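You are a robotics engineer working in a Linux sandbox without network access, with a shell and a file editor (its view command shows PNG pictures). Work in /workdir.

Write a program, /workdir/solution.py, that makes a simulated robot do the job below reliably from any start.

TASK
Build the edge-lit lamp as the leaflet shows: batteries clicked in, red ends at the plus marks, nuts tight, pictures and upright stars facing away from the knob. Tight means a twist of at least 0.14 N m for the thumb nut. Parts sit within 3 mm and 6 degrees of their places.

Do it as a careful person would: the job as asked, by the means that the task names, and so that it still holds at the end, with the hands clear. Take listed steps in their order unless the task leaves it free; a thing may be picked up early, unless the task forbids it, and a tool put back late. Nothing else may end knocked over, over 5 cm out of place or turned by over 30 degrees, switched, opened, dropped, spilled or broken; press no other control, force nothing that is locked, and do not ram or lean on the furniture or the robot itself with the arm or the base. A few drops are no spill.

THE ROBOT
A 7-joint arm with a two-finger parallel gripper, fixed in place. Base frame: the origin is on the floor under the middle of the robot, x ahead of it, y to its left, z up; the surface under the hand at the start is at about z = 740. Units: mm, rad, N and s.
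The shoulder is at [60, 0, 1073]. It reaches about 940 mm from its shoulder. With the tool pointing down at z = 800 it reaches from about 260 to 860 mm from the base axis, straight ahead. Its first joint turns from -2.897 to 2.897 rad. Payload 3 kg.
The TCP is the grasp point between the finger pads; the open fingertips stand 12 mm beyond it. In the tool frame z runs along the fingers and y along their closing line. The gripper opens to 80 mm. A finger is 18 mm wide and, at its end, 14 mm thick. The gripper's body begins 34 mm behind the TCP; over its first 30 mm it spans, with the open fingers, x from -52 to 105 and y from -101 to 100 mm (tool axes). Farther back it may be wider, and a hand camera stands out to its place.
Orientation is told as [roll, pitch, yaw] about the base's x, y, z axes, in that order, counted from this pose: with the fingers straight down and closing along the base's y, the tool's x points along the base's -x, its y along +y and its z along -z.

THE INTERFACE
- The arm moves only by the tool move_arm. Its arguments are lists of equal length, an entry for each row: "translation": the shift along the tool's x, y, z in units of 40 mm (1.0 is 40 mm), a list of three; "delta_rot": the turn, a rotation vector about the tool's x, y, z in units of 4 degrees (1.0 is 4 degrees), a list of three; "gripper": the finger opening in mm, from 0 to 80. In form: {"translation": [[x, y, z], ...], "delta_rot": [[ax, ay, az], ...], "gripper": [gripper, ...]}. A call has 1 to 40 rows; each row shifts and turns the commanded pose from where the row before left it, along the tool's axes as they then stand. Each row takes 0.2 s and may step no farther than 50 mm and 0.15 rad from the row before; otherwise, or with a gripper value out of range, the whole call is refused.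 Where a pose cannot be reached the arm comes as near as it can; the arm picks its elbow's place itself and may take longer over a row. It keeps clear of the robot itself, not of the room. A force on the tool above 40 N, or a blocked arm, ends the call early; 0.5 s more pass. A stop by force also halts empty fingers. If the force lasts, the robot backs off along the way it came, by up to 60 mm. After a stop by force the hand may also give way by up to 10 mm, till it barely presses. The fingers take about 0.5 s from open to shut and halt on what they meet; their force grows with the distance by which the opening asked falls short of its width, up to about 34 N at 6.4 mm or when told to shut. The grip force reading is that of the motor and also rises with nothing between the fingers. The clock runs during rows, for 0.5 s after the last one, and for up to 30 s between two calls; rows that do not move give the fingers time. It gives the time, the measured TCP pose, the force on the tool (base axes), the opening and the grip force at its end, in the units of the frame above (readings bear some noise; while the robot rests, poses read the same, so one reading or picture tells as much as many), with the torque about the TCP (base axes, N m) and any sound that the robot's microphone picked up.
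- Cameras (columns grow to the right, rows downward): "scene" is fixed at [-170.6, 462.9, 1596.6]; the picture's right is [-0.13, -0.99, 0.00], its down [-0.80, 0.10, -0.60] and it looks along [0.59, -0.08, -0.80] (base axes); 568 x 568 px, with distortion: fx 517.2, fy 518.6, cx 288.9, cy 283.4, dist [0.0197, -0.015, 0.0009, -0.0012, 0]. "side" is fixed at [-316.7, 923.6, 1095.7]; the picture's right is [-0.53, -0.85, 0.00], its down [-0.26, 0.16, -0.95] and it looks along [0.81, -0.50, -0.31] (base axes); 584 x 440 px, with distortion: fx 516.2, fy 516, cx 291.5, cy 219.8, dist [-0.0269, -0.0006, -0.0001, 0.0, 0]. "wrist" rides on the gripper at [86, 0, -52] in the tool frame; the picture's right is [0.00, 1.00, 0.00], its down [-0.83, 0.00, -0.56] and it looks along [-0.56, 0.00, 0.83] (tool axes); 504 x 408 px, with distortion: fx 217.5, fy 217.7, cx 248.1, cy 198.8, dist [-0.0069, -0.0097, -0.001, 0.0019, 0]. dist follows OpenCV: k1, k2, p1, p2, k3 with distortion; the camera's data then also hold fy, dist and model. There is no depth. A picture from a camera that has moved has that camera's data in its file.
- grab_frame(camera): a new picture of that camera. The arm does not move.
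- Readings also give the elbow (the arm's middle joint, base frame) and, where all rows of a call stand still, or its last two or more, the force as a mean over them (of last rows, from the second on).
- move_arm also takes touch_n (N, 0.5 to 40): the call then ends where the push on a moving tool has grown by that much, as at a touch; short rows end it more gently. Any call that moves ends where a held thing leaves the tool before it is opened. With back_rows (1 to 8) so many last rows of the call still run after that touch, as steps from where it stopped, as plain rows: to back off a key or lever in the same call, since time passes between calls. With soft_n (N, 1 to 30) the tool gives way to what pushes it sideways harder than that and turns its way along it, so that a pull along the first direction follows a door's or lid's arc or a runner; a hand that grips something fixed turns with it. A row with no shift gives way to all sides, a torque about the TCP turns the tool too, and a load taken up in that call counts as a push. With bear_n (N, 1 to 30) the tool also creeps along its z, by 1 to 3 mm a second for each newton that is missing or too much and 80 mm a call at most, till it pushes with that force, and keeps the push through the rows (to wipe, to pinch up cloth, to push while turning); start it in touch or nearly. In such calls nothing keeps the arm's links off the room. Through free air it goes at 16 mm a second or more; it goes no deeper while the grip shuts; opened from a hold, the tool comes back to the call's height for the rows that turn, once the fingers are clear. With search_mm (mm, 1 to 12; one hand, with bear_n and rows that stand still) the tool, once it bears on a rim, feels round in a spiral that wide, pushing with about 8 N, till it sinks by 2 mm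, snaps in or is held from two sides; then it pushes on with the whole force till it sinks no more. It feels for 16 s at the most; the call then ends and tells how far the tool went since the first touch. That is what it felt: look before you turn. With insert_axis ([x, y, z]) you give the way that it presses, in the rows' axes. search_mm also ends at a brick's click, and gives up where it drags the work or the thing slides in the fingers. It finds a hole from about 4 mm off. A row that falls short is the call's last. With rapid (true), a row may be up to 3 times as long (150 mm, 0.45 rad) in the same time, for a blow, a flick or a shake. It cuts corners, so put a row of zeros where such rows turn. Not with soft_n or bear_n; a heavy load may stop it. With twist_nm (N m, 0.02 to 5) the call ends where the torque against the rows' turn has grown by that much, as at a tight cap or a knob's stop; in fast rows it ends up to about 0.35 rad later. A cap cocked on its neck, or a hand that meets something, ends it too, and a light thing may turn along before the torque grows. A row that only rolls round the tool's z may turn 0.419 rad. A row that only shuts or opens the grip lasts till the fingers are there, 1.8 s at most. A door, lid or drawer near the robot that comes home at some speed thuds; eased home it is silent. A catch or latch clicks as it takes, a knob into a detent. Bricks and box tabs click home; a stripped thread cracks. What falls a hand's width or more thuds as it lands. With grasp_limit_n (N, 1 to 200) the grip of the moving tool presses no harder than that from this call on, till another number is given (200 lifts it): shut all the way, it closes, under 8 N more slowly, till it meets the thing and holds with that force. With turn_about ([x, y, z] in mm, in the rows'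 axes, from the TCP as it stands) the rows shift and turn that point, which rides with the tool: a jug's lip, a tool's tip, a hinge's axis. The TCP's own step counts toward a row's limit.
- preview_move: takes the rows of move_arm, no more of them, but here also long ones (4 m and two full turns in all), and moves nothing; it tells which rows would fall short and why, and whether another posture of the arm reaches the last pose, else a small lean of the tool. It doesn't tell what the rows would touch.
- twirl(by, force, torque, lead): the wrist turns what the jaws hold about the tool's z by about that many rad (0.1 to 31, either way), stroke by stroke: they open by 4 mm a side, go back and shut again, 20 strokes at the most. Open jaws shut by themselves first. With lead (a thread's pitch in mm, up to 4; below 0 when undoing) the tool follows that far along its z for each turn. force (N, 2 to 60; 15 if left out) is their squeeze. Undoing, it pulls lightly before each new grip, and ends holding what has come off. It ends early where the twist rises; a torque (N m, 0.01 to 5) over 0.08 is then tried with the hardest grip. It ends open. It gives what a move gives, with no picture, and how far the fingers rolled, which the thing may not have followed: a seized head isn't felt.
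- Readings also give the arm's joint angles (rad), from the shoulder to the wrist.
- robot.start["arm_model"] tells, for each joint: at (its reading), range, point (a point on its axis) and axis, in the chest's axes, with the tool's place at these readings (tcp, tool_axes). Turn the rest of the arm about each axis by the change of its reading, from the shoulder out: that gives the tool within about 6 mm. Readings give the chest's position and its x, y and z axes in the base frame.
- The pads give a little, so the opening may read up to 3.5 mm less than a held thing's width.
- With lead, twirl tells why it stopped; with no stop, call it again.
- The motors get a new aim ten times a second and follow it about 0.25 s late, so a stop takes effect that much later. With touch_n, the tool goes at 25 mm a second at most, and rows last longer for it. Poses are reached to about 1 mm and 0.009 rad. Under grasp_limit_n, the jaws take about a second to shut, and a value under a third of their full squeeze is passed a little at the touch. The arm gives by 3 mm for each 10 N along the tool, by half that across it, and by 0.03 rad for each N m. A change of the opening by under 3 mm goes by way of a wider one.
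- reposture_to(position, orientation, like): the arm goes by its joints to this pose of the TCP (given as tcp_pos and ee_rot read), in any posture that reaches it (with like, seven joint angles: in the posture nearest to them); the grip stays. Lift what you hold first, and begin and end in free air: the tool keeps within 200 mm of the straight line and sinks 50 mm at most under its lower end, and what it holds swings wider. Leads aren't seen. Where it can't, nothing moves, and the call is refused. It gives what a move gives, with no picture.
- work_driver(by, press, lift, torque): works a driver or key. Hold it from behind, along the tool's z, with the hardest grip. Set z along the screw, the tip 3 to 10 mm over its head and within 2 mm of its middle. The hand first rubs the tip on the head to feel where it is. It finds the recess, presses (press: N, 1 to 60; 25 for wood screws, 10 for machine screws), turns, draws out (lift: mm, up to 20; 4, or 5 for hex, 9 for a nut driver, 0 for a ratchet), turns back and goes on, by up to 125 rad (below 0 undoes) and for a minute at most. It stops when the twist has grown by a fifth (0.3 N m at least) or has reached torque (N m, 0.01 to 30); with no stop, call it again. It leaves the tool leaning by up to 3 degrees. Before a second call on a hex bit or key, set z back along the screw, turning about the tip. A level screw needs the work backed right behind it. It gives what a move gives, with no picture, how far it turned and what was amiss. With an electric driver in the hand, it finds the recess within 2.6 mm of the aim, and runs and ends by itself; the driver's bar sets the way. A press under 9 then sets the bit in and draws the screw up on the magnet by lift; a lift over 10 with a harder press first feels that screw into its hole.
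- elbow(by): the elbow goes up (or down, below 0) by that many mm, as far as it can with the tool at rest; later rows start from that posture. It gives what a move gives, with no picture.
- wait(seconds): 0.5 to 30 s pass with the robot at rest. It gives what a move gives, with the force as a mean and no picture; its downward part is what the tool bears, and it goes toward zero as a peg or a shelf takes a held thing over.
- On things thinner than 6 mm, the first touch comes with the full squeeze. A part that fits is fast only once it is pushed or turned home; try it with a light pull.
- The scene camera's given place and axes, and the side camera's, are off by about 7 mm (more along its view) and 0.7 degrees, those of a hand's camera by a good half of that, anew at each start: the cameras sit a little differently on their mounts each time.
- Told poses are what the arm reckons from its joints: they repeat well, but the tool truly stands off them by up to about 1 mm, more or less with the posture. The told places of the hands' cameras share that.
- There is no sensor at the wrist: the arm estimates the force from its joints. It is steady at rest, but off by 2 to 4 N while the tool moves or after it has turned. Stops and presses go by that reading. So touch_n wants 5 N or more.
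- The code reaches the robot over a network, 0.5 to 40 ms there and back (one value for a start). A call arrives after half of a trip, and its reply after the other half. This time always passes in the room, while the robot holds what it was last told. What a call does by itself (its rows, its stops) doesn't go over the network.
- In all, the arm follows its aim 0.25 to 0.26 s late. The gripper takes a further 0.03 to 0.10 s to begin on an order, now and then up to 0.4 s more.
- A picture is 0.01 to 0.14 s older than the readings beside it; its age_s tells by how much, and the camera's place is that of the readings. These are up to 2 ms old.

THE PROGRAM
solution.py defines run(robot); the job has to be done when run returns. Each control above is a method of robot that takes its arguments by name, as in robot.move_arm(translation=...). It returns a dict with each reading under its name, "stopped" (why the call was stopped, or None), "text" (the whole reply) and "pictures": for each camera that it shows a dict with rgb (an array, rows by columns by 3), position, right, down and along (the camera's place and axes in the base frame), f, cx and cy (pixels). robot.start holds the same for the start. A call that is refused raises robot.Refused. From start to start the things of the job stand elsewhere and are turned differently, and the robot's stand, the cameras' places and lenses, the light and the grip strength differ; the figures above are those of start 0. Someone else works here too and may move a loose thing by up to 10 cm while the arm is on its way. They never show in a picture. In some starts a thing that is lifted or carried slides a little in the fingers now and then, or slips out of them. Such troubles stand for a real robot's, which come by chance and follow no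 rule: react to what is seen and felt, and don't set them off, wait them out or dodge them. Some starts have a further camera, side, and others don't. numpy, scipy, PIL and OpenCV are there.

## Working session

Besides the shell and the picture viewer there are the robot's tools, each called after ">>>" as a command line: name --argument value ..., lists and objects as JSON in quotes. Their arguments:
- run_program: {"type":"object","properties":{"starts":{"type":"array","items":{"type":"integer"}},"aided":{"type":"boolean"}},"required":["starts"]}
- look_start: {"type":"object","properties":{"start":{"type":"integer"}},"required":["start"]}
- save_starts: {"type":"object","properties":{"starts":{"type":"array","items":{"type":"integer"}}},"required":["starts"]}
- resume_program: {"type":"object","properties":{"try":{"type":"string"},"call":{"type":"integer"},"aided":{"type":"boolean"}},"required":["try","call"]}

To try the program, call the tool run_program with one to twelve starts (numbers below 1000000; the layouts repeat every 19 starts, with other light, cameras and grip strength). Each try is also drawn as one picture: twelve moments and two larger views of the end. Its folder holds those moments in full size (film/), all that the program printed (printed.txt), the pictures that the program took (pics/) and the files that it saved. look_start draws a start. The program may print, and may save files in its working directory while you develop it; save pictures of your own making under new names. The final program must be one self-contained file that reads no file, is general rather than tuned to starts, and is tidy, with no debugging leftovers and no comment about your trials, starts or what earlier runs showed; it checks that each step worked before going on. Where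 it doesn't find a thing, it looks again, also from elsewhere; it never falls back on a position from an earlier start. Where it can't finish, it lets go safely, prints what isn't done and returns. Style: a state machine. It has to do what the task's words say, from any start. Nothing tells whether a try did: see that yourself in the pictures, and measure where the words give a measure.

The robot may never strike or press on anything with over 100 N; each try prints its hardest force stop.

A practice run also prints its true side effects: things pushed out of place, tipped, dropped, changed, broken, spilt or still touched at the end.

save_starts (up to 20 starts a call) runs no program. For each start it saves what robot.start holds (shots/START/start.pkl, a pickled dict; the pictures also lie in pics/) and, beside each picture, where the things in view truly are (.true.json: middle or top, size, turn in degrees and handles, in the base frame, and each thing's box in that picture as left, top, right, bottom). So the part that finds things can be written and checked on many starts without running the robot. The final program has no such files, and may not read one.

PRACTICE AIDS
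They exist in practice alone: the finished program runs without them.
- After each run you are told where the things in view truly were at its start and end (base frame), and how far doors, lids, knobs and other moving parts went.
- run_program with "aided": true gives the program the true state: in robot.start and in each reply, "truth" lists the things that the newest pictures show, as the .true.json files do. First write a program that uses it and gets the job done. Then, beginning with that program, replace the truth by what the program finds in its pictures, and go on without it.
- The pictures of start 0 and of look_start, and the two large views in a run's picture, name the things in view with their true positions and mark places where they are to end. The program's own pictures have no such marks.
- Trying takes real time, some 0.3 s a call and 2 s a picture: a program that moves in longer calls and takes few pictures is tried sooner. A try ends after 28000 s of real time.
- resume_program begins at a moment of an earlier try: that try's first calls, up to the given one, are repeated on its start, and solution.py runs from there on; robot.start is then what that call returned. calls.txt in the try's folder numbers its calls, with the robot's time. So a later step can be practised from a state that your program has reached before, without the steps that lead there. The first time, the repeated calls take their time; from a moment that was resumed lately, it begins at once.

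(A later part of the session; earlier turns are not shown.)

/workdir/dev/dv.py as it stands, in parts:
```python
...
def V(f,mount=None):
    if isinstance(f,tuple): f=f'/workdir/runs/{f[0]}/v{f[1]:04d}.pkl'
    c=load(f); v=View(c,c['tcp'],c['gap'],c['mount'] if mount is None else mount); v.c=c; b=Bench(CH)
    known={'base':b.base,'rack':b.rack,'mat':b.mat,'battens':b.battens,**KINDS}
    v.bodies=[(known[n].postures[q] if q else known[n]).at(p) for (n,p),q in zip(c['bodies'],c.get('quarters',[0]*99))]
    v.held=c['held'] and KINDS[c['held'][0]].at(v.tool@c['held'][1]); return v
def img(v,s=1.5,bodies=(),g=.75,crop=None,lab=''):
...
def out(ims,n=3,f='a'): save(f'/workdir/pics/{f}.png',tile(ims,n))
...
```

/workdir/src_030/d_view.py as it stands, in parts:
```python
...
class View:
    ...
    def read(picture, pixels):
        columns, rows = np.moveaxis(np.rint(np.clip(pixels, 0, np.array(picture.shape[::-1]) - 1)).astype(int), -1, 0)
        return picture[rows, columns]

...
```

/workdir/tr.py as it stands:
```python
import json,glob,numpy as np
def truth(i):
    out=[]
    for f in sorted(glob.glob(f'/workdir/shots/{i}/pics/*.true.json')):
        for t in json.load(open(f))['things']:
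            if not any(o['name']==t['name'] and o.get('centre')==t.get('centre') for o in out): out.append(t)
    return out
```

>>> run_program --starts '[104,106,107,109,111,113,114,116,117,118,119,120]'

```text
start 104: the program ran to its end; ended at 1561 s after 559 calls; force stops 0; side effects: none; picture: runs/030_start104/film.png
truly, at the start (base frame, mm): lamp base middle [549.0, 487.0, 769.0], turned -41.0 degrees; green light bar middle [295.0, 557.0, 749.0], turned -72.0 degrees; pink light bar middle [100.0, 552.0, 749.0], turned 133.0 degrees; blue light bar middle [175.0, 596.0, 749.0], turned -171.0 degrees; short panel middle [633.0, 179.0, 763.0], turned -40.0 degrees; short panel middle [661.0, 213.0, 763.0], turned -40.0 degrees; long panel middle [689.0, 246.0, 763.0], turned -40.0 degrees; star panel middle [718.0, 280.0, 763.0], turned -40.0 degrees; green pane middle [746.0, 314.0, 786.0], turned -40.0 degrees; pink pane middle [774.0, 347.0, 805.0], turned -40.0 degrees; blue pane middle [803.0, 381.0, 822.0], turned -40.0 degrees; slotted deck middle [352.0, 724.0, 773.0], turned -55.0 degrees; battery middle [393.0, 439.0, 747.0], turned 130.0 degrees; battery middle [498.0, 243.0, 747.0], turned 24.0 degrees; battery middle [369.0, 316.0, 747.0], turned -150.0 degrees; thumb nut middle [207.0, 455.0, 747.0], turned 24.0 degrees
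truly, at the end (base frame, mm): lamp base middle [517.0, 503.0, 769.0], turned -40.0 degrees; green light bar middle [492.0, 472.0, 760.0], turned -40.0 degrees; pink light bar middle [509.0, 494.0, 760.0], turned -40.0 degrees; blue light bar middle [527.0, 515.0, 760.0], turned 140.0 degrees; short panel middle [440.0, 568.0, 768.0], turned 50.0 degrees; short panel middle [595.0, 437.0, 768.0], turned 50.0 degrees; long panel middle [567.0, 562.0, 768.0], turned -40.0 degrees; star panel middle [468.0, 445.0, 768.0], turned -40.0 degrees; green pane middle [492.0, 472.0, 803.0], turned -40.0 degrees; pink pane middle [509.0, 494.0, 822.0], turned -40.0 degrees; blue pane middle [527.0, 515.0, 839.0], turned -40.0 degrees; slotted deck middle [517.0, 503.0, 798.0], turned -40.0 degrees; battery middle [548.0, 540.0, 762.0], turned -40.0 degrees; battery middle [504.0, 577.0, 762.0], turned -41.0 degrees; battery middle [591.0, 503.0, 762.0], turned -40.0 degrees; thumb nut middle [546.0, 377.0, 797.0], turned -38.0 degrees
The lamp is built.

start 106: the program ran to its end; ended at 1603 s after 547 calls; force stops 1, the hardest at 40 N; side effects: none; picture: runs/030_start106/film.png
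truly, at the start (base frame, mm): lamp base middle [503.0, 480.0, 769.0], turned -48.0 degrees; green light bar middle [190.0, 586.0, 749.0], turned -49.0 degrees; pink light bar middle [244.0, 593.0, 749.0], turned -36.0 degrees; blue light bar middle [138.0, 552.0, 749.0], turned -58.0 degrees; short panel middle [539.0, 187.0, 763.0], turned -51.0 degrees; short panel middle [573.0, 215.0, 763.0], turned -51.0 degrees; long panel middle [607.0, 243.0, 763.0], turned -51.0 degrees; star panel middle [641.0, 271.0, 763.0], turned -51.0 degrees; green pane middle [675.0, 299.0, 786.0], turned -51.0 degrees; pink pane middle [709.0, 327.0, 805.0], turned -51.0 degrees; blue pane middle [743.0, 354.0, 822.0], turned -51.0 degrees; slotted deck middle [307.0, 716.0, 773.0], turned -42.0 degrees; battery middle [448.0, 208.0, 747.0], turned 26.0 degrees; battery middle [331.0, 425.0, 747.0], turned -5.0 degrees; battery middle [612.0, 376.0, 747.0], turned 78.0 degrees; thumb nut middle [311.0, 525.0, 747.0], turned 171.0 degrees
truly, at the end (base frame, mm): lamp base middle [470.0, 490.0, 769.0], turned -35.0 degrees; green light bar middle [446.0, 457.0, 760.0], turned -36.0 degrees; pink light bar middle [462.0, 480.0, 760.0], turned 144.0 degrees; blue light bar middle [479.0, 503.0, 760.0], turned 144.0 degrees; short panel middle [387.0, 548.0, 768.0], turned 55.0 degrees; short panel middle [552.0, 431.0, 768.0], turned 55.0 degrees; long panel middle [513.0, 552.0, 768.0], turned -35.0 degrees; star panel middle [425.0, 427.0, 768.0], turned -35.0 degrees; green pane middle [446.0, 457.0, 803.0], turned -36.0 degrees; pink pane middle [462.0, 479.0, 822.0], turned -36.0 degrees; blue pane middle [479.0, 501.0, 839.0], turned -36.0 degrees; slotted deck middle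 [470.0, 490.0, 798.0], turned -36.0 degrees; battery middle [450.0, 562.0, 762.0], turned -36.0 degrees; battery middle [497.0, 529.0, 762.0], turned -35.0 degrees; battery middle [543.0, 496.0, 762.0], turned -35.0 degrees; thumb nut middle [340.0, 486.0, 797.0], turned 114.0 degrees
The lamp is built.

start 107: the program ran to its end; ended at 1111 s after 572 calls; force stops 1, the hardest at 40 N; side effects: none; picture: runs/030_start107/film.png
truly, at the start (base frame, mm): lamp base middle [541.0, 509.0, 769.0], turned 29.0 degrees; green light bar middle [341.0, 472.0, 749.0], turned 126.0 degrees; pink light bar middle [164.0, 735.0, 749.0], turned 53.0 degrees; blue light bar middle [242.0, 578.0, 749.0], turned -140.0 degrees; short panel middle [608.0, 229.0, 763.0], turned -59.0 degrees; short panel middle [645.0, 252.0, 763.0], turned -59.0 degrees; long panel middle [683.0, 275.0, 763.0], turned -59.0 degrees; star panel middle [720.0, 298.0, 763.0], turned -59.0 degrees; green pane middle [758.0, 321.0, 786.0], turned -59.0 degrees; pink pane middle [796.0, 344.0, 805.0], turned -59.0 degrees; blue pane middle [833.0, 367.0, 822.0], turned -59.0 degrees; slotted deck middle [375.0, 699.0, 773.0], turned -46.0 degrees; battery middle [606.0, 111.0, 747.0], turned 101.0 degrees; battery middle [273.0, 409.0, 747.0], turned -128.0 degrees; battery middle [354.0, 308.0, 747.0], turned 152.0 degrees; thumb nut middle [233.0, 447.0, 747.0], turned -56.0 degrees
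truly, at the end (base frame, mm): lamp base middle [545.0, 465.0, 769.0], turned -28.0 degrees; green light bar middle [527.0, 430.0, 760.0], turned 152.0 degrees; pink light bar middle [540.0, 455.0, 760.0], turned -28.0 degrees; blue light bar middle [552.0, 479.0, 760.0], turned 152.0 degrees; short panel middle [455.0, 512.0, 768.0], turned 62.0 degrees; short panel middle [590.0, 397.0, 763.0], turned 52.0 degrees; long panel middle [581.0, 533.0, 768.0], turned 153.0 degrees; star panel middle [738.0, 391.0, 763.0], turned -22.0 degrees; green pane middle [724.0, 444.0, 786.0], turned -22.0 degrees; pink pane middle [727.0, 490.0, 805.0], turned -22.0 degrees; blue pane middle [741.0, 530.0, 822.0], turned -22.0 degrees; slotted deck middle [375.0, 699.0, 773.0], turned -46.0 degrees; battery middle [617.0, 481.0, 762.0], turned -27.0 degrees; battery middle [516.0, 534.0, 762.0], turned -28.0 degrees; battery middle [567.0, 508.0, 762.0], turned -27.0 degrees; thumb nut middle [233.0, 447.0, 747.0], turned -56.0 degrees
FIT: the right panel slipped out of the fingers
FIT: the right panel did not go in
FIT: the right panel did not go in
FIT: the right panel did not go in
FIT: the right panel did not go in
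FIT: the right panel did not go in
FIT: the right panel did not go in
FIT: the right panel did not go in
PICK: the right panel was not gripped
PRESS: the right panel is not in its place
SURVEY: no right panel was found
Not done: right panel, star panel, deck, nut, nut, nut, nut, blue pane, pink pane, green pane

start 109: the program ran to its end; ended at 489 s after 255 calls; force stops 0; side effects: none; picture: runs/030_start109/film.png
truly, at the start (base frame, mm): lamp base middle [556.0, 556.0, 769.0], turned -42.0 degrees; green light bar middle [228.0, 667.0, 749.0], turned -32.0 degrees; pink light bar middle [275.0, 715.0, 749.0], turned 135.0 degrees; blue light bar middle [133.0, 776.0, 749.0], turned -165.0 degrees; short panel middle [623.0, 283.0, 763.0], turned -39.0 degrees; short panel middle [651.0, 318.0, 763.0], turned -39.0 degrees; long panel middle [678.0, 352.0, 763.0], turned -39.0 degrees; star panel middle [706.0, 386.0, 763.0], turned -39.0 degrees; green pane middle [733.0, 421.0, 786.0], turned -39.0 degrees; pink pane middle [761.0, 455.0, 805.0], turned -39.0 degrees; blue pane middle [788.0, 489.0, 822.0], turned -39.0 degrees; slotted deck middle [371.0, 795.0, 773.0], turned -45.0 degrees; battery middle [695.0, 590.0, 747.0], turned -22.0 degrees; battery middle [528.0, 344.0, 747.0], turned 65.0 degrees; battery middle [547.0, 265.0, 747.0], turned -84.0 degrees; thumb nut middle [328.0, 569.0, 747.0], turned -132.0 degrees
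truly, at the end (base frame, mm): lamp base middle [442.0, 531.0, 769.0], turned 32.0 degrees; green light bar middle [464.0, 497.0, 760.0], turned 32.0 degrees; pink light bar middle [449.0, 521.0, 760.0], turned 33.0 degrees; blue light bar middle [434.0, 544.0, 760.0], turned -148.0 degrees; short panel middle [623.0, 283.0, 763.0], turned -39.0 degrees; short panel middle [651.0, 318.0, 763.0], turned -39.0 degrees; long panel middle [678.0, 352.0, 763.0], turned -39.0 degrees; star panel middle [706.0, 386.0, 763.0], turned -39.0 degrees; green pane middle [733.0, 421.0, 786.0], turned -39.0 degrees; pink pane middle [761.0, 455.0, 805.0], turned -39.0 degrees; blue pane middle [788.0, 489.0, 822.0], turned -39.0 degrees; slotted deck middle [358.0, 803.0, 773.0], turned -54.0 degrees; battery middle [702.0, 604.0, 747.0], turned -28.0 degrees; battery middle [416.0, 571.0, 762.0], turned 33.0 degrees; battery middle [368.0, 541.0, 762.0], turned 32.0 degrees; thumb nut middle [311.0, 616.0, 747.0], turned 109.0 degrees
PARK: the nut slipped out of the fingers
PICK: the battery is not where it was
PULL_RACK: the battery can't be reached
PULL_RACK: the battery can't be reached
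PULL_RACK: the battery can't be reached
PULL_RACK: the battery can't be reached
Not done: battery, long panel, left panel, right panel, star panel, deck, nut, nut, nut, nut, blue pane, pink pane, green pane

start 111: the program ran to its end; ended at 1630 s after 609 calls; force stops 0; side effects: none; picture: runs/030_start111/film.png
truly, at the start (base frame, mm): lamp base middle [474.0, 580.0, 769.0], turned -45.0 degrees; green light bar middle [129.0, 756.0, 749.0], turned 23.0 degrees; pink light bar middle [141.0, 626.0, 749.0], turned -46.0 degrees; blue light bar middle [295.0, 649.0, 749.0], turned -133.0 degrees; short panel middle [592.0, 265.0, 763.0], turned -30.0 degrees; short panel middle [614.0, 303.0, 763.0], turned -30.0 degrees; long panel middle [636.0, 341.0, 763.0], turned -30.0 degrees; star panel middle [658.0, 379.0, 763.0], turned -30.0 degrees; green pane middle [680.0, 417.0, 786.0], turned -30.0 degrees; pink pane middle [702.0, 455.0, 805.0], turned -30.0 degrees; blue pane middle [724.0, 493.0, 822.0], turned -30.0 degrees; slotted deck middle [315.0, 822.0, 773.0], turned -38.0 degrees; battery middle [477.0, 365.0, 747.0], turned 67.0 degrees; battery middle [308.0, 564.0, 747.0], turned -44.0 degrees; battery middle [571.0, 695.0, 747.0], turned 35.0 degrees; thumb nut middle [225.0, 693.0, 747.0], turned -53.0 degrees
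truly, at the end (base frame, mm): lamp base middle [430.0, 573.0, 769.0], turned -34.0 degrees; green light bar middle [408.0, 539.0, 760.0], turned 146.0 degrees; pink light bar middle [424.0, 563.0, 760.0], turned 146.0 degrees; blue light bar middle [439.0, 586.0, 760.0], turned 146.0 degrees; short panel middle [346.0, 629.0, 768.0], turned 56.0 degrees; short panel middle [515.0, 516.0, 768.0], turned 56.0 degrees; long panel middle [473.0, 637.0, 768.0], turned -34.0 degrees; star panel middle [388.0, 509.0, 768.0], turned -34.0 degrees; green pane middle [408.0, 539.0, 803.0], turned -34.0 degrees; pink pane middle [423.0, 563.0, 822.0], turned -34.0 degrees; blue pane middle [439.0, 584.0, 839.0], turned -34.0 degrees; slotted deck middle [430.0, 573.0, 798.0], turned -34.0 degrees; battery middle [456.0, 613.0, 762.0], turned -34.0 degrees; battery middle [409.0, 645.0, 762.0], turned -34.0 degrees; battery middle [504.0, 582.0, 762.0], turned -33.0 degrees; thumb nut middle [559.0, 581.0, 797.0], turned -107.0 degrees
The lamp is built.

start 113: the program ran to its end; ended at 1805 s after 712 calls; force stops 1, the hardest at 40 N; side effects: none; picture: runs/030_start113/film.png
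truly, at the start (base frame, mm): lamp base middle [575.0, 587.0, 769.0], turned -58.0 degrees; green light bar middle [209.0, 690.0, 749.0], turned -152.0 degrees; pink light bar middle [274.0, 621.0, 749.0], turned -178.0 degrees; blue light bar middle [453.0, 710.0, 749.0], turned 45.0 degrees; short panel middle [576.0, 252.0, 763.0], turned -46.0 degrees; short panel middle [608.0, 283.0, 763.0], turned -46.0 degrees; long panel middle [639.0, 313.0, 763.0], turned -46.0 degrees; star panel middle [671.0, 344.0, 763.0], turned -46.0 degrees; green pane middle [703.0, 375.0, 786.0], turned -46.0 degrees; pink pane middle [734.0, 406.0, 805.0], turned -46.0 degrees; blue pane middle [766.0, 436.0, 822.0], turned -46.0 degrees; slotted deck middle [340.0, 801.0, 773.0], turned -45.0 degrees; battery middle [429.0, 389.0, 747.0], turned -42.0 degrees; battery middle [415.0, 487.0, 747.0], turned 135.0 degrees; battery middle [253.0, 536.0, 747.0], turned 141.0 degrees; thumb nut middle [314.0, 542.0, 747.0], turned -37.0 degrees
truly, at the end (base frame, mm): lamp base middle [434.0, 557.0, 769.0], turned -49.0 degrees; green light bar middle [404.0, 530.0, 760.0], turned -48.0 degrees; pink light bar middle [425.0, 549.0, 760.0], turned 131.0 degrees; blue light bar middle [445.0, 568.0, 760.0], turned -49.0 degrees; short panel middle [366.0, 633.0, 768.0], turned 41.0 degrees; short panel middle [501.0, 480.0, 768.0], turned 41.0 degrees; long panel middle [492.0, 608.0, 768.0], turned -49.0 degrees; star panel middle [376.0, 506.0, 768.0], turned -49.0 degrees; green pane middle [403.0, 529.0, 803.0], turned -49.0 degrees; pink pane middle [425.0, 549.0, 822.0], turned -49.0 degrees; blue pane middle [445.0, 567.0, 839.0], turned -49.0 degrees; slotted deck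 middle [434.0, 557.0, 798.0], turned -49.0 degrees; battery middle [507.0, 546.0, 762.0], turned -48.0 degrees; battery middle [432.0, 632.0, 762.0], turned -49.0 degrees; battery middle [469.0, 589.0, 762.0], turned -48.0 degrees; thumb nut middle [560.0, 531.0, 797.0], turned -115.0 degrees
PICK: the pink bar is not where it was
The lamp is built.

start 114: the program ran to its end; ended at 1689 s after 577 calls; force stops 0; side effects: none; picture: runs/030_start114/film.png
truly, at the start (base frame, mm): lamp base middle [530.0, 468.0, 769.0], turned -43.0 degrees; green light bar middle [279.0, 586.0, 749.0], turned -151.0 degrees; pink light bar middle [114.0, 657.0, 749.0], turned 20.0 degrees; blue light bar middle [173.0, 541.0, 749.0], turned -42.0 degrees; short panel middle [574.0, 217.0, 763.0], turned -61.0 degrees; short panel middle [613.0, 238.0, 763.0], turned -61.0 degrees; long panel middle [652.0, 259.0, 763.0], turned -61.0 degrees; star panel middle [690.0, 280.0, 763.0], turned -61.0 degrees; green pane middle [729.0, 301.0, 786.0], turned -61.0 degrees; pink pane middle [767.0, 322.0, 805.0], turned -61.0 degrees; blue pane middle [806.0, 344.0, 822.0], turned -61.0 degrees; slotted deck middle [350.0, 715.0, 773.0], turned -34.0 degrees; battery middle [417.0, 397.0, 747.0], turned 148.0 degrees; battery middle [270.0, 373.0, 747.0], turned -49.0 degrees; battery middle [717.0, 484.0, 747.0], turned 140.0 degrees; thumb nut middle [357.0, 401.0, 747.0], turned 145.0 degrees
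truly, at the end (base frame, mm): lamp base middle [520.0, 464.0, 769.0], turned -45.0 degrees; green light bar middle [493.0, 435.0, 760.0], turned -45.0 degrees; pink light bar middle [512.0, 455.0, 760.0], turned -45.0 degrees; blue light bar middle [532.0, 475.0, 760.0], turned 135.0 degrees; short panel middle [448.0, 535.0, 768.0], turned 46.0 degrees; short panel middle [593.0, 392.0, 768.0], turned 45.0 degrees; long panel middle [574.0, 518.0, 768.0], turned -45.0 degrees; star panel middle [466.0, 409.0, 768.0], turned -45.0 degrees; green pane middle [492.0, 437.0, 803.0], turned -45.0 degrees; pink pane middle [511.0, 455.0, 822.0], turned -45.0 degrees; blue pane middle [530.0, 476.0, 839.0], turned -45.0 degrees; slotted deck middle [521.0, 465.0, 798.0], turned -45.0 degrees; battery middle [513.0, 539.0, 762.0], turned -45.0 degrees; battery middle [554.0, 499.0, 762.0], turned -45.0 degrees; battery middle [594.0, 459.0, 762.0], turned -45.0 degrees; thumb nut middle [539.0, 336.0, 797.0], turned 76.0 degrees
FIT: the left panel did not go in
FIT: the star panel did not go in
FIT: the star panel did not go in
FIT: the star panel did not go in
The lamp is built.

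start 116: the program ran to its end; ended at 1672 s after 612 calls; force stops 0; side effects: none; picture: runs/030_start116/film.png
truly, at the start (base frame, mm): lamp base middle [558.0, 546.0, 769.0], turned -53.0 degrees; green light bar middle [119.0, 637.0, 749.0], turned 132.0 degrees; pink light bar middle [225.0, 608.0, 749.0], turned -28.0 degrees; blue light bar middle [457.0, 456.0, 749.0], turned -32.0 degrees; short panel middle [614.0, 128.0, 763.0], turned -23.0 degrees; short panel middle [632.0, 168.0, 763.0], turned -23.0 degrees; long panel middle [649.0, 209.0, 763.0], turned -23.0 degrees; star panel middle [667.0, 249.0, 763.0], turned -23.0 degrees; green pane middle [684.0, 289.0, 786.0], turned -23.0 degrees; pink pane middle [702.0, 330.0, 805.0], turned -23.0 degrees; blue pane middle [719.0, 370.0, 822.0], turned -23.0 degrees; slotted deck middle [342.0, 720.0, 773.0], turned -55.0 degrees; battery middle [740.0, 455.0, 747.0], turned 150.0 degrees; battery middle [260.0, 476.0, 747.0], turned -66.0 degrees; battery middle [385.0, 399.0, 747.0], turned -128.0 degrees; thumb nut middle [368.0, 446.0, 747.0], turned -64.0 degrees
truly, at the end (base frame, mm): lamp base middle [504.0, 513.0, 769.0], turned -38.0 degrees; green light bar middle [480.0, 481.0, 760.0], turned 142.0 degrees; pink light bar middle [497.0, 504.0, 760.0], turned 142.0 degrees; blue light bar middle [514.0, 526.0, 760.0], turned 142.0 degrees; short panel middle [423.0, 576.0, 768.0], turned 52.0 degrees; short panel middle [584.0, 451.0, 768.0], turned -128.0 degrees; long panel middle [551.0, 574.0, 768.0], turned -38.0 degrees; star panel middle [457.0, 453.0, 768.0], turned -38.0 degrees; green pane middle [479.0, 482.0, 803.0], turned -38.0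 degrees; pink pane middle [496.0, 504.0, 822.0], turned -38.0 degrees; blue pane middle [513.0, 527.0, 839.0], turned -38.0 degrees; slotted deck middle [504.0, 513.0, 798.0], turned -38.0 degrees; battery middle [578.0, 517.0, 762.0], turned -37.0 degrees; battery middle [533.0, 552.0, 762.0], turned -37.0 degrees; battery middle [488.0, 587.0, 762.0], turned -38.0 degrees; thumb nut middle [633.0, 512.0, 797.0], turned -129.0 degrees
PICK: the battery is not where it was
The lamp is built.

start 117: the program ran to its end; ended at 1925 s after 769 calls; force stops 0; side effects: none; picture: runs/030_start117/film.png
truly, at the start (base frame, mm): lamp base middle [495.0, 646.0, 769.0], turned 47.0 degrees; green light bar middle [264.0, 688.0, 749.0], turned 136.0 degrees; pink light bar middle [111.0, 689.0, 749.0], turned 150.0 degrees; blue light bar middle [196.0, 549.0, 749.0], turned -50.0 degrees; short panel middle [565.0, 260.0, 763.0], turned -40.0 degrees; short panel middle [593.0, 294.0, 763.0], turned -40.0 degrees; long panel middle [621.0, 327.0, 763.0], turned -40.0 degrees; star panel middle [650.0, 361.0, 763.0], turned -40.0 degrees; green pane middle [678.0, 395.0, 786.0], turned -40.0 degrees; pink pane middle [706.0, 428.0, 805.0], turned -40.0 degrees; blue pane middle [735.0, 462.0, 822.0], turned -40.0 degrees; slotted deck middle [294.0, 829.0, 773.0], turned -49.0 degrees; battery middle [199.0, 677.0, 747.0], turned -27.0 degrees; battery middle [584.0, 490.0, 747.0], turned 145.0 degrees; battery middle [598.0, 546.0, 747.0], turned -175.0 degrees; thumb nut middle [251.0, 634.0, 747.0], turned 52.0 degrees
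truly, at the end (base frame, mm): lamp base middle [440.0, 555.0, 769.0], turned -24.0 degrees; green light bar middle [423.0, 518.0, 760.0], turned -25.0 degrees; pink light bar middle [434.0, 544.0, 760.0], turned -25.0 degrees; blue light bar middle [447.0, 569.0, 760.0], turned 155.0 degrees; short panel middle [347.0, 597.0, 768.0], turned 66.0 degrees; short panel middle [532.0, 512.0, 768.0], turned 65.0 degrees; long panel middle [472.0, 625.0, 768.0], turned -25.0 degrees; star panel middle [408.0, 485.0, 768.0], turned -25.0 degrees; green pane middle [424.0, 517.0, 803.0], turned -25.0 degrees; pink pane middle [435.0, 543.0, 822.0], turned -25.0 degrees; blue pane middle [447.0, 571.0, 839.0], turned -25.0 degrees; slotted deck middle [440.0, 554.0, 798.0], turned -25.0 degrees; battery middle [407.0, 622.0, 762.0], turned -25.0 degrees; battery middle [459.0, 599.0, 762.0], turned -24.0 degrees; battery middle [511.0, 575.0, 762.0], turned -24.0 degrees; thumb nut middle [314.0, 527.0, 797.0], turned -1.0 degrees
PICK: the battery is not where it was
FIT: the battery did not go in
FIT: the battery did not go in
The lamp is built.

start 118: the program ran to its end; ended at 1474 s after 478 calls; force stops 0; side effects: none; picture: runs/030_start118/film.png
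truly, at the start (base frame, mm): lamp base middle [409.0, 551.0, 769.0], turned 137.0 degrees; green light bar middle [86.0, 622.0, 749.0], turned -35.0 degrees; pink light bar middle [120.0, 673.0, 749.0], turned -45.0 degrees; blue light bar middle [74.0, 562.0, 749.0], turned -45.0 degrees; short panel middle [526.0, 222.0, 763.0], turned -42.0 degrees; short panel middle [555.0, 255.0, 763.0], turned -42.0 degrees; long panel middle [585.0, 287.0, 763.0], turned -42.0 degrees; star panel middle [614.0, 320.0, 763.0], turned -42.0 degrees; green pane middle [644.0, 352.0, 786.0], turned -42.0 degrees; pink pane middle [674.0, 385.0, 805.0], turned -42.0 degrees; blue pane middle [703.0, 418.0, 822.0], turned -42.0 degrees; slotted deck middle [232.0, 752.0, 773.0], turned -34.0 degrees; battery middle [540.0, 456.0, 747.0], turned -167.0 degrees; battery middle [428.0, 217.0, 747.0], turned 140.0 degrees; battery middle [356.0, 236.0, 747.0], turned 173.0 degrees; thumb nut middle [212.0, 556.0, 747.0], turned -163.0 degrees
truly, at the end (base frame, mm): lamp base middle [413.0, 559.0, 769.0], turned 136.0 degrees; green light bar middle [440.0, 588.0, 760.0], turned 136.0 degrees; pink light bar middle [421.0, 568.0, 760.0], turned -44.0 degrees; blue light bar middle [402.0, 548.0, 760.0], turned -44.0 degrees; short panel middle [486.0, 489.0, 768.0], turned -134.0 degrees; short panel middle [339.0, 630.0, 768.0], turned -134.0 degrees; long panel middle [360.0, 504.0, 768.0], turned -44.0 degrees; star panel middle [466.0, 614.0, 768.0], turned 136.0 degrees; green pane middle [442.0, 589.0, 803.0], turned 136.0 degrees; pink pane middle [423.0, 570.0, 822.0], turned 136.0 degrees; blue pane middle [400.0, 548.0, 839.0], turned 136.0 degrees; slotted deck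 middle [413.0, 560.0, 798.0], turned 136.0 degrees; battery middle [339.0, 564.0, 762.0], turned 137.0 degrees; battery middle [380.0, 524.0, 762.0], turned 136.0 degrees; battery middle [421.0, 485.0, 762.0], turned 136.0 degrees; thumb nut middle [285.0, 575.0, 797.0], turned -47.0 degrees
The lamp is built.

start 119: the program ran to its end; ended at 1805 s after 713 calls; force stops 0; side effects: none; picture: runs/030_start119/film.png
truly, at the start (base frame, mm): lamp base middle [580.0, 474.0, 769.0], turned -45.0 degrees; green light bar middle [264.0, 566.0, 749.0], turned -41.0 degrees; pink light bar middle [347.0, 469.0, 749.0], turned 38.0 degrees; blue light bar middle [329.0, 609.0, 749.0], turned 139.0 degrees; short panel middle [618.0, 199.0, 763.0], turned -55.0 degrees; short panel middle [654.0, 224.0, 763.0], turned -55.0 degrees; long panel middle [690.0, 249.0, 763.0], turned -55.0 degrees; star panel middle [726.0, 275.0, 763.0], turned -55.0 degrees; green pane middle [761.0, 300.0, 786.0], turned -55.0 degrees; pink pane middle [797.0, 326.0, 805.0], turned -55.0 degrees; blue pane middle [833.0, 351.0, 822.0], turned -55.0 degrees; slotted deck middle [420.0, 730.0, 773.0], turned -61.0 degrees; battery middle [493.0, 366.0, 747.0], turned 154.0 degrees; battery middle [704.0, 538.0, 747.0], turned 174.0 degrees; battery middle [361.0, 384.0, 747.0], turned -56.0 degrees; thumb nut middle [239.0, 503.0, 747.0], turned 108.0 degrees
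truly, at the end (base frame, mm): lamp base middle [546.0, 478.0, 769.0], turned -45.0 degrees; green light bar middle [518.0, 449.0, 760.0], turned -45.0 degrees; pink light bar middle [537.0, 469.0, 760.0], turned -45.0 degrees; blue light bar middle [557.0, 489.0, 760.0], turned -45.0 degrees; short panel middle [474.0, 549.0, 768.0], turned 45.0 degrees; short panel middle [618.0, 405.0, 768.0], turned 45.0 degrees; long panel middle [601.0, 532.0, 768.0], turned -45.0 degrees; star panel middle [492.0, 423.0, 768.0], turned -45.0 degrees; green pane middle [518.0, 448.0, 803.0], turned -45.0 degrees; pink pane middle [538.0, 471.0, 822.0], turned -45.0 degrees; blue pane middle [559.0, 489.0, 839.0], turned -45.0 degrees; slotted deck middle [546.0, 477.0, 798.0], turned -45.0 degrees; battery middle [580.0, 512.0, 762.0], turned -45.0 degrees; battery middle [620.0, 472.0, 762.0], turned -45.0 degrees; battery middle [539.0, 552.0, 762.0], turned -45.0 degrees; thumb nut middle [528.0, 605.0, 797.0], turned 34.0 degrees
PICK: the fingers met something on the way down to the nut
PICK: the nut is not where it was
PICK: the nut is not where it was
The lamp is built.

start 120: the program ran to its end; ended at 1640 s after 711 calls; force stops 1, the hardest at 40 N; side effects: none; picture: runs/030_start120/film.png
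truly, at the start (base frame, mm): lamp base middle [216.0, 688.0, 769.0], turned -22.0 degrees; green light bar middle [-63.0, 504.0, 749.0], turned 6.0 degrees; pink light bar middle [69.0, 440.0, 749.0], turned -17.0 degrees; blue light bar middle [-120.0, 442.0, 749.0], turned -178.0 degrees; short panel middle [469.0, 480.0, 763.0], turned -3.0 degrees; short panel middle [472.0, 524.0, 763.0], turned -3.0 degrees; long panel middle [474.0, 567.0, 763.0], turned -3.0 degrees; star panel middle [477.0, 611.0, 763.0], turned -3.0 degrees; green pane middle [479.0, 655.0, 786.0], turned -3.0 degrees; pink pane middle [481.0, 699.0, 805.0], turned -3.0 degrees; blue pane middle [484.0, 743.0, 822.0], turned -3.0 degrees; slotted deck middle [-79.0, 723.0, 773.0], turned 0.0 degrees; battery middle [352.0, 403.0, 747.0], turned 158.0 degrees; battery middle [-15.0, 584.0, 747.0], turned -96.0 degrees; battery middle [53.0, 579.0, 747.0], turned -108.0 degrees; thumb nut middle [156.0, 414.0, 747.0], turned -15.0 degrees
truly, at the end (base frame, mm): lamp base middle [188.0, 647.0, 769.0], turned -28.0 degrees; green light bar middle [169.0, 612.0, 760.0], turned 152.0 degrees; pink light bar middle [182.0, 637.0, 760.0], turned 152.0 degrees; blue light bar middle [195.0, 661.0, 760.0], turned 152.0 degrees; short panel middle [98.0, 695.0, 768.0], turned 62.0 degrees; short panel middle [278.0, 600.0, 768.0], turned 62.0 degrees; long panel middle [224.0, 715.0, 768.0], turned -28.0 degrees; star panel middle [152.0, 579.0, 768.0], turned -28.0 degrees; green pane middle [479.0, 655.0, 786.0], turned -3.0 degrees; pink pane middle [488.0, 698.0, 805.0], turned -3.0 degrees; blue pane middle [195.0, 660.0, 839.0], turned -28.0 degrees; slotted deck middle [188.0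, 647.0, 798.0], turned -28.0 degrees; battery middle [260.0, 663.0, 762.0], turned -27.0 degrees; battery middle [159.0, 717.0, 762.0], turned -28.0 degrees; battery middle [210.0, 690.0, 762.0], turned -28.0 degrees; thumb nut middle [133.0, 764.0, 797.0], turned -23.0 degrees
PICK: the pink pane slipped out of the fingers
SURVEY: it found no way there; nothing moved
SURVEY: it found no way there; nothing moved
SURVEY: it found no way there; nothing moved
SURVEY: it found no way there; nothing moved
SURVEY: it found no way there; nothing moved
SURVEY: it found no way there; nothing moved
SURVEY: it found no way there; nothing moved
SURVEY: it found no way there; nothing moved
SURVEY: it found no way there; nothing moved
SURVEY: it found no way there; nothing moved
SURVEY: it found no way there; nothing moved
SURVEY: it found no way there; nothing moved
Not done: pink pane, green pane
GIVE_UP: it found no way there; nothing moved
```

```bash
cd /workdir; cat dev/n.sh dev/raw.sh; grep -n "STEP\|SETBACK" runs/030_start107/log.txt | cut -c1-200 | tail -30
```

```text
#!/bin/bash
# n.sh START FROM TO [RUN]: notes only
/workdir/dev/raw.sh "$@" | awk '/^ [0-9]+ /{n=$1; if ($0 !~ /@|stop/) next} {print n":"$0}' | sed 's/ skew.*//; s/\. / /g; s/  */ /g' | cut -c1-120
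#!/bin/bash
# raw.sh START FROM TO [RUN]: every call, short
d=$(ls -d /workdir/runs/${4:-*}_start$1 | tail -1)
awk -v a=$2 -v b=$3 '{ if ($1 ~ /^[0-9]+$/) n=$1; if (n>=a && n<=b) print }' $d/log.txt | grep -v 'STATE\|^  state\|RAW\|^found' | sed "s/, /,/g; s/{}//; s/  */ /g; s/the force on the tool changed by as much.*/TOUCH/; s/'//g; s/{grasp_limit_n: 200.0}/GRIP/; s/ T\[[^]]*\]//; s/: /:/g; s/ t[0-9.]* / /; s/move/m/; s/{touch_n:/{/; s/stopped in row/@/" | sed "s/stops so far.*//" | cut -c1-150
51:STEP 0 pink bar  cost 0.0 grip [ 0.  0. 20.] [ 0.  0. -1.] -1.0 skew [0. 0. 0.]
85:STEP 1 blue bar  cost 0.1 grip [ 0.  0. 22.] [ 0.  0. -1.] -1.0 skew [0. 0. 0.]
120:STEP 2 green bar  cost 0.1 grip [ 0.  0. 22.] [ 0.  0. -1.] -1.0 skew [0. 0. 0.]
155:STEP 3 battery  cost 1.5 grip [0. 0. 5.] [ 0.  0. -1.] -1.0 skew [0. 0. 0.]
188:STEP 4 battery  cost 0.0 grip [0. 0. 5.] [ 0.  0. -1.] -1.0 skew [0. 0. 0.]
221:STEP 5 battery  cost 1.5 grip [0. 0. 5.] [ 0.  0. -1.] -1.0 skew [0. 0. 0.]
265:STEP 6 long panel  cost 1.3 grip [57.  0. 30.] [-0.43  0.   -0.9 ] 0.9 skew [0. 0. 0.]
300:STEP 7 left panel  cost 0.0 grip [ 0.  0. 27.] [ 0.  0. -1.] -1.0 skew [0. 0. 0.]
334:STEP 8 right panel  cost 0.6 grip [-38.   0.  27.] [ 0.  0. -1.] -1.0 skew [0. 0. 0.]
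347:SETBACK the right panel slipped out of the fingers
368:STEP 8 right panel  cost 0.2 grip [-13.   0.  27.] [ 0.  0. -1.] -1.0 skew [0. 0. 0.]
417:STEP 8 right panel  cost 0.2 grip [-13.   0.  27.] [ 0.  0. -1.] -1.0 skew [0. 0. 0.]
450:SETBACK the right panel did not go in
480:SETBACK the right panel did not go in
528:STEP 8 right panel  cost 0.2 grip [-13.   0.  27.] [ 0.  0. -1.] -1.0 skew [0. 0. 0.]
561:SETBACK the right panel did not go in
591:SETBACK the right panel did not go in
621:SETBACK the right panel did not go in
671:STEP 8 right panel  cost 0.2 grip [-13.   0.  27.] [ 0.  0. -1.] -1.0 skew [0. 0. 0.]
704:SETBACK the right panel did not go in
752:STEP 8 right panel  cost 0.2 grip [-13.   0.  27.] [ 0.  0. -1.] -1.0 skew [0. 0. 0.]
785:SETBACK the right panel did not go in
833:STEP 8 right panel  cost 0.2 grip [-13.   0.  27.] [ 0.  0. -1.] -1.0 skew [0. 0. 0.]
842:SETBACK the right panel was not gripped
863:SETBACK the right panel is not in its place
904:SETBACK no right panel was found
```

View /workdir/runs/030_start107/film.png

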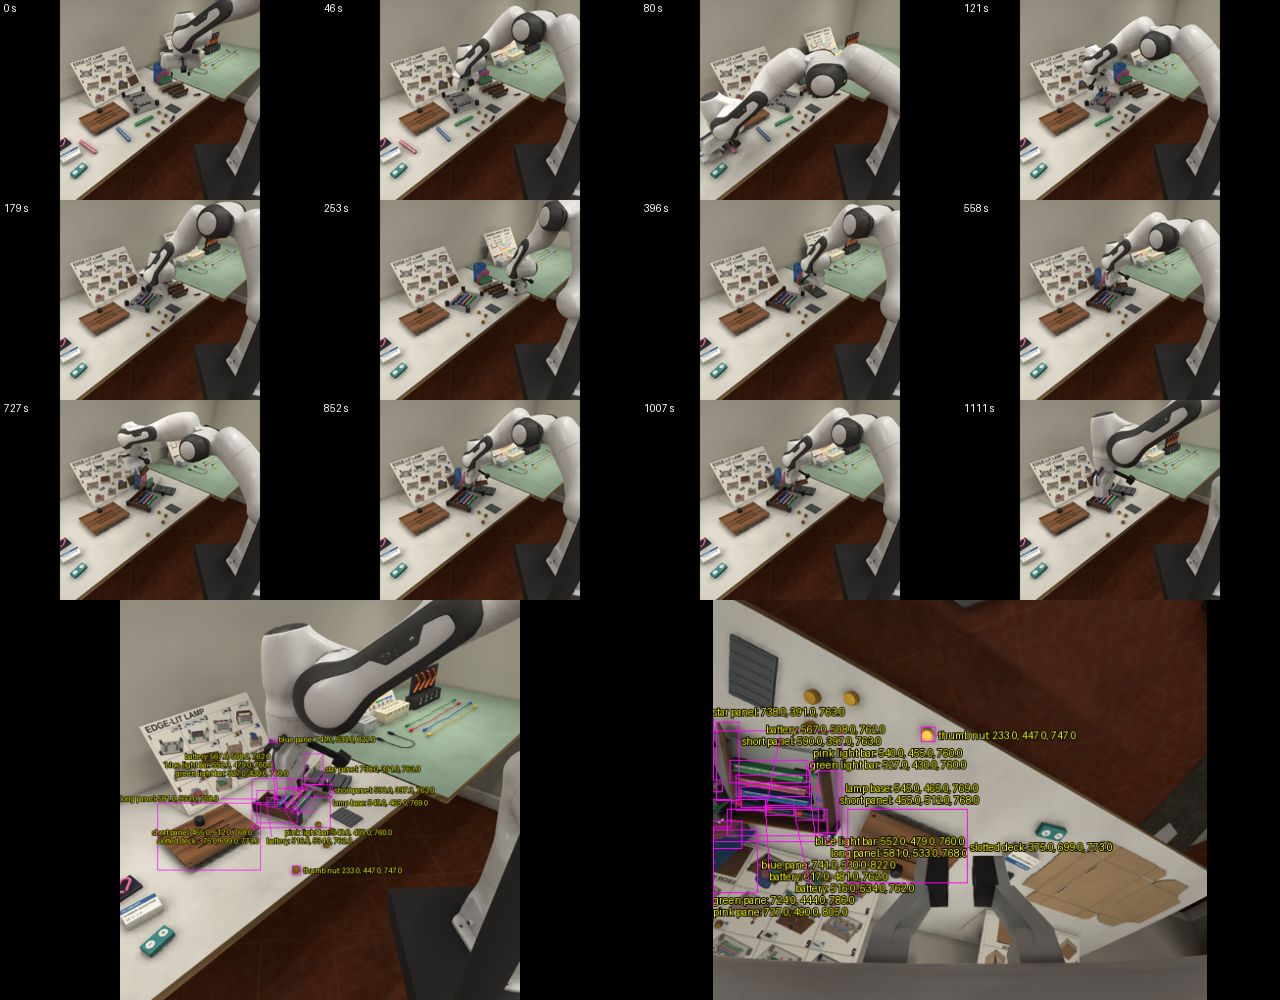

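```bash
cd /workdir; grep -n "picture\|seen rack\|found" runs/030_start107/log.txt | head -0; awk 'NR>=225 && NR<=452' runs/030_start107/log.txt | grep -v '^  state' | sed "s/, /,/g; s/{}//; s/  */ /g; s/the force on the tool changed by as much.*/TOUCH/; s/'//g; s/{grasp_limit_n: 200.0}/GRIP/; s/ T\[[^]]*\]//; s/: /:/g; s/ t[0-9.]* / /; s/move/m/; s/{touch_n:/{/; s/stopped in row/@/" | cut -c1-130 | awk 'NR>=20' | grep -v "^ [0-9]* m .*g[0-9.]*/[0-9.]* $" 
```

```text
STATE VERIFY 
 163 repo 0 [574.7,503.7,939.6] [-0.002,0.302,0.777] F[-1.4,-1.2,0.6] g17.8/0.1 
 165 picture
 seen base [ 0.4 -2.3 -0.1 -0. -0.2 -12.1] 0.99
 SEATED battery [-0.2 0.2 0. 0. -9.7 0.4] 0.91
STATE CHOOSE 
STATE PRESS 
 166 repo 0 [549.1,479.2,830.3] [0.0,0.002,1.072] F[-0.4,-0.9,2.4] g17.8/0.0 
 168 picture
 seen base [-0.5 0.2 -0.1 0.1 -0.3 0.1] 0.89
 PROUD blue bar 0.30161558315478487
STATE CHOOSE 
STATE PICK 
STEP 6 long panel cost 1.3 grip [57. 0. 30.] [-0.43 0. -0.9 ] 0.9 skew [0. 0. 0.]
 173 repo 0 [712.4,227.1,918.4] [0.0,-0.45,2.126] F[0.3,0.4,0.0] g0.0/26.5 
 175 picture
 seen rack [-0.7 -0.3 -0.1 2.1 -0.3 -3.7] 0.92
STATE FIT 
 182 repo 0 [529.3,565.3,945.6] [-0.004,-0.449,-0.491] F[2.5,0.9,-8.1] g3.2/34.3 
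 184 picture
 seen base [-0.1 -0.2 0.2 0.1 0.3 -1.3] 0.87
 held [ 0.9 0.1 -0. 1.2 0.2 1.9] 0.97
 entered [-1.5 0.3 2. 1.1 -1.8 1.8]
 short -0.2
STATE VERIFY 
 191 repo 0 [573.7,501.3,939.7] [0.002,0.297,0.773] F[-0.9,-3.0,1.7] g15.2/0.1 
 193 picture
 seen base [ 2.9 0.2 -0.1 0.1 -0.2 -9.9] 0.95
 SEATED long panel [ 0.2 -0.3 -1. 4.5 11.3 0.5] 0.98
STATE CHOOSE 
STATE PICK 
STEP 7 left panel cost 0.0 grip [ 0. 0. 27.] [ 0. 0. -1.] -1.0 skew [0. 0. 0.]
 194 repo 0 [607.0,229.6,919.0] [0.0,0.004,-1.023] F[-1.5,0.9,-0.2] g15.2/0.1 
 196 picture
 seen rack [ 0.2 0. 0.2 1.1 -0.2 0.9] 0.92
STATE FIT 
 203 repo 0 [455.0,519.1,847.8] [0.0,-0.004,1.063] F[0.4,-4.4,1.2] g3.2/34.1 
 205 picture
 seen base [-0.7 -0.1 0.1 0.1 -0.9 -0.7] 0.89
 held [-0.7 0.2 -0.2 0.9 2.6 2.3] 0.99
 entered [-0. 0.5 -2. 0.9 0.6 1.3]
 208 m 16 {8.0} [454.6,517.9,779.1] [0.0,0.0,1.066] F[-0.6,0.6,1.0] g3.2/34.0 @ 16:TOUCH
 short 0.3
STATE VERIFY 
 212 repo 0 [576.1,499.5,940.0] [-0.002,0.298,0.77] F[-1.1,0.2,-0.2] g15.2/0.1 
 214 picture
 seen base [ 0.4 -0.4 -0. -0.1 -0.2 2.9] 0.91
 SEATED left panel [ 0.1 0.1 0.1 -2.5 4.6 -0.1] 0.96
STATE CHOOSE 
STATE PICK 
STEP 8 right panel cost 0.6 grip [-38. 0. 27.] [ 0. 0. -1.] -1.0 skew [0. 0. 0.]
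 215 repo 0 [625.5,284.7,918.4] [-0.002,0.002,-1.023] F[0.0,3.6,-3.9] g15.2/0.0 
 217 picture
 seen rack [-0. -0. 0. 0.7 0.1 -1.2] 0.9
STATE FIT 
 224 repo 0 [619.0,359.6,874.0] [-0.005,0.002,0.482] F[-1.8,-2.4,-0.5] g0.0/24.9 stopped:the held thing left the tool; the command
SETBACK the right panel slipped out of the fingers
STATE RECOVER 
STATE SEARCH 
 227 repo 0 [711.2,293.8,1028.0] [0.0,0.103,0.42] F[-0.9,-1.7,0.3] g12.0/0.0 
 229 picture
 seen rack [-1.6 -0.9 -0. 0. -0. 0.5] 0.01
 230 repo 0 [717.6,289.3,1028.6] [0.002,0.1,1.323] F[-0.3,-3.0,1.2] g12.0/0.0 
 232 picture
 seen rack [ 0.1 1.1 0. 0. -0. 19.3] 0.02
 233 repo 0 [711.3,302.6,1028.3] [-0.002,0.101,-0.475] F[-1.0,0.0,-1.2] g12.0/0.2 
 235 picture
 seen rack [ 5. 1.7 0. 0. 0. -18.4] 0.01
 SEATED right panel [ 0. 0.8 0.7 -6.9 1.8 -4.3] 0.51
STATE CHOOSE 
STATE PICK 
STEP 8 right panel cost 0.2 grip [-13. 0. 27.] [ 0. 0. -1.] -1.0 skew [0. 0. 0.]
 236 repo 0 [649.0,332.7,920.2] [-0.003,0.002,-0.372] F[-1.2,-1.2,-0.9] g12.0/0.0 
 238 picture
 seen rack [-0.4 0.1 -0.1 -0.1 -0.4 -0.5] 0.44
STATE FIT 
 245 repo 0 [626.9,408.3,872.5] [0.003,-0.002,1.061] F[-0.3,-3.5,-0.2] g3.5/34.3 
 247 picture
 seen base [-1. -1.5 -0.1 0.3 0.1 -7.6] 0.57
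 held [-0.1 0.3 -0. -2. 0.1 4. ] 0.34
 slid [-0.6 0.3 -1. -1.9 46.9 4. ] 0.36
 249 picture
 seen base [ 0.2 -0.3 -0.1 0.3 -0. 0.8] 0.57
 held [-0. 0. 0. -0.2 0.1 1.5] 0.43
 slid [ 0.1 0. 0.3 0.1 100.9 1.8] 0.43
 entered [ 1.1 0.1 -0.7 0.8 -2.8 1.6]
 short 0.1
STATE VERIFY 
 256 repo 0 [574.5,498.6,939.1] [0.0,0.302,0.771] F[1.6,-0.8,-2.4] g15.5/0.0 
 258 picture
 seen base [ 0.4 0. -0. -0.1 -0.2 -0.3] 0.85
 SEATED right panel [ 0. -0. 0.5 -0.7 3.9 0.1] 0.06
STATE CHOOSE 
STATE PRESS 
 259 repo 0 [630.7,418.1,845.4] [0.003,0.0,0.278] F[0.7,1.9,-2.2] g15.5/0.0 
 261 picture
 seen base [-0.3 0.2 -0. -0.2 0.2 0.1] 0.77
 263 m 12 {10} [631.1,419.1,817.4] [0.0,-0.002,0.279] F[1.2,-0.4,0.4] g0.0/26.9 @ 5:TOUCH
 PROUD right panel 21.101615201685036
STATE PICK 
STEP 8 right panel cost 0.2 grip [-13. 0. 27.] [ 0. 0. -1.] -1.0 skew [0. 0. 0.]
 265 repo 0 [626.6,407.3,844.0] [0.002,-0.002,1.063] F[1.1,-0.6,0.1] g0.0/26.1 
 267 picture
 seen base [-0.1 -0. -0.2 0.3 0. -0.2] 0.81
STATE LEVEL 
 274 repo 0 [141.8,636.1,871.6] [0.002,0.0,0.789] F[1.4,-0.3,-1.2] g3.5/34.0 
 277 m 22 {20} [141.9,638.3,766.7] [0.007,-0.012,0.789] F[0.7,-1.0,1.2] g3.5/33.7 @ 18:TOUCH
 level -0.6
STATE FIT 
 280 repo 0 [626.3,407.8,870.8] [0.004,-0.002,1.061] F[0.9,0.0,-0.1] g3.5/33.5 
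 282 picture
 seen base [-0. -0.2 0. 0.3 0.2 1. ] 0.77
 held [ 1.4 0.2 -0.1 1.5 1.6 2.3] 0.61
 slid [ 5.2 0.2 0. -0.5 38.7 2.2] 0.62
 entered [-0.9 1.1 -4.8 3.5 1.6 2. ]
 285 m 16 {8.0} [627.0,411.1,791.2] [-0.004,-0.002,1.065] F[-0.5,-0.9,3.3] g3.5/33.9 @ 12:TOUCH
 short 13.6
 286 m 9 {8.0} [627.1,411.1,791.2] [-0.004,-0.002,1.065] F[-1.0,-0.7,0.3] g3.5/34.2 @ 4:TOUCH
 short 13.6
SETBACK the right panel did not go in
STATE RECOVER 
```

```bash
cd /workdir; dev/raw.sh 107 215 226; cat dev/dv.py | head -60; ls runs/030_start107/*.pkl | sed -n '/v02[0-9]/p' | xargs -n1 basename | tr '\n' ' '; ls runs/030_start107/film runs/030_start107/pics | head -30
```

```text
 215 repo 0 [625.5,284.7,918.4] [-0.002,0.002,-1.023] F[0.0,3.6,-3.9] g15.2/0.0 
 216 m 2 [625.5,285.0,918.3] [-0.002,0.002,-1.023] F[0.2,3.5,-2.5] g15.2/0.0 
 217 picture
 seen rack [-0. -0. 0. 0.7 0.1 -1.2] 0.9
 218 m 14 [625.3,284.7,796.2] [-0.002,0.002,-1.023] F[-0.9,2.7,-3.0] g18.2/0.2 
 219 m 6 {8.0} [625.5,284.7,777.1] [-0.002,0.002,-1.023] F[0.9,-0.2,1.6] g18.2/0.1 
 220 m 3 {8.0} [625.0,285.6,774.7] [-0.002,0.002,-1.023] F[-0.7,0.6,-2.3] g18.2/0.0 
 221 m 2 GRIP [625.0,285.5,773.9] [-0.002,0.002,-1.023] F[-0.2,0.2,-1.9] g3.2/33.8 
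 222 m 5 [625.2,285.5,808.5] [-0.002,0.002,-1.023] F[0.7,-0.9,-3.5] g3.2/33.5 
 223 m 3 [624.9,285.4,873.7] [-0.002,0.002,-1.021] F[-1.9,1.0,-3.5] g3.2/33.6 
 224 repo 0 [619.0,359.6,874.0] [-0.005,0.002,0.482] F[-1.8,-2.4,-0.5] g0.0/24.9 stopped:the held thing left the tool; the commanded pose is now the m
SETBACK the right panel slipped out of the fingers
 225 m 2 GRIP [619.6,359.0,874.4] [-0.007,0.002,0.482] F[-0.4,-1.4,1.6] g12.0/0.2 
 226 m 3 [619.2,358.7,903.8] [-0.007,0.002,0.482] F[0.4,-3.0,-1.4] g12.0/0.1 
import sys,glob,time,os; sys.path[:0]=['/workdir','/workdir/dev']
for f in sorted(glob.glob('/workdir/src/[a-z]_*.py')): exec(compile(open(f).read(),f,'exec'))
from geo import load,save,tile,gam
from tr import truth
np.set_printoptions(precision=2,suppress=True,linewidth=200)
KINDS=make_kinds(); CH=Chain(load('/workdir/shots/0/start.pkl'))
def pics(d): return sorted(glob.glob(f'/workdir/runs/{d}/v*.pkl'))
def V(f,mount=None):
    if isinstance(f,tuple): f=f'/workdir/runs/{f[0]}/v{f[1]:04d}.pkl'
    c=load(f); v=View(c,c['tcp'],c['gap'],c['mount'] if mount is None else mount); v.c=c; b=Bench(CH)
    known={'base':b.base,'rack':b.rack,'mat':b.mat,'battens':b.battens,**KINDS}
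    v.bodies=[(known[n].postures[q] if q else known[n]).at(p) for (n,p),q in zip(c['bodies'],c.get('quarters',[0]*99))]
    v.held=c['held'] and KINDS[c['held'][0]].at(v.tool@c['held'][1]); return v
def img(v,s=1.5,bodies=(),g=.75,crop=None,lab=''):
    im=cv2.resize(gam(np.clip(v.rgb*190,0,255),g),None,fx=s,fy=s,interpolation=cv2.INTER_CUBIC)
    for b in bodies:
        e=Edges(v,b,[o for o in [*v.bodies,v.held] if o and o.name!=b.name],2)
        if not len(e.points): continue
        T=inv(v.pose)@b.pose
        for p,m in zip(v.pixels(apply(T,e.points)),e.misfit(T)): cv2.circle(im,tuple(int(x) for x in((p+.5)*s*16-8)),10,(0,255,0) if abs(m)<.6 else (255,0,0),-1,cv2.LINE_AA,4)
    if crop: im=im[int(crop[1]*s):int(crop[3]*s),int(crop[0]*s):int(crop[2]*s)]
    im=np.ascontiguousarray(im); cv2.putText(im,lab,(3,14),0,.5,(255,255,0),1); return im
def out(ims,n=3,f='a'): save(f'/workdir/pics/{f}.png',tile(ims,n))
def six(a,b): return offset(a,b)*[1,1,1,1e3,1e3,1e3]
def note(*a, when=True): pass
exec((lambda s:s[s.index('def restore_bench'):s.index('def restore(')])(open('/workdir/dev/hooks.py').read()))
def qi(p): return [q.solids for q in p.postures].index(p.solids) if p.postures else 0
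v0205.pkl v0214.pkl v0217.pkl v0229.pkl v0232.pkl v0235.pkl v0238.pkl v0247.pkl v0249.pkl v0258.pkl v0261.pkl v0267.pkl v0282.pkl v0291.pkl runs/030_start107/film:
00_0s.png
01_46s.png
02_80s.png
03_121s.png
04_179s.png
05_253s.png
06_396s.png
07_558s.png
08_727s.png
09_852s.png
10_1007s.png
11_1111s.png

runs/030_start107/pics:
000_scene.json
000_scene.png
000_side.json
000_side.png
000_wrist.json
000_wrist.png
001_scene.json
001_scene.png
004_wrist.json
004_wrist.png
008_wrist.json
008_wrist.png
011_wrist.json
011_wrist.png
015_wrist.json
```

```bash
cd /workdir; cat > /tmp/a.py <<'E'
exec(open('/workdir/dev/dv.py').read())
out([img(V(('030_start107',n)),1.2,lab=str(n)) for n in (217,229,235,238,247,258)],3)
E
python /tmp/a.py
```

```text
(no output)
```

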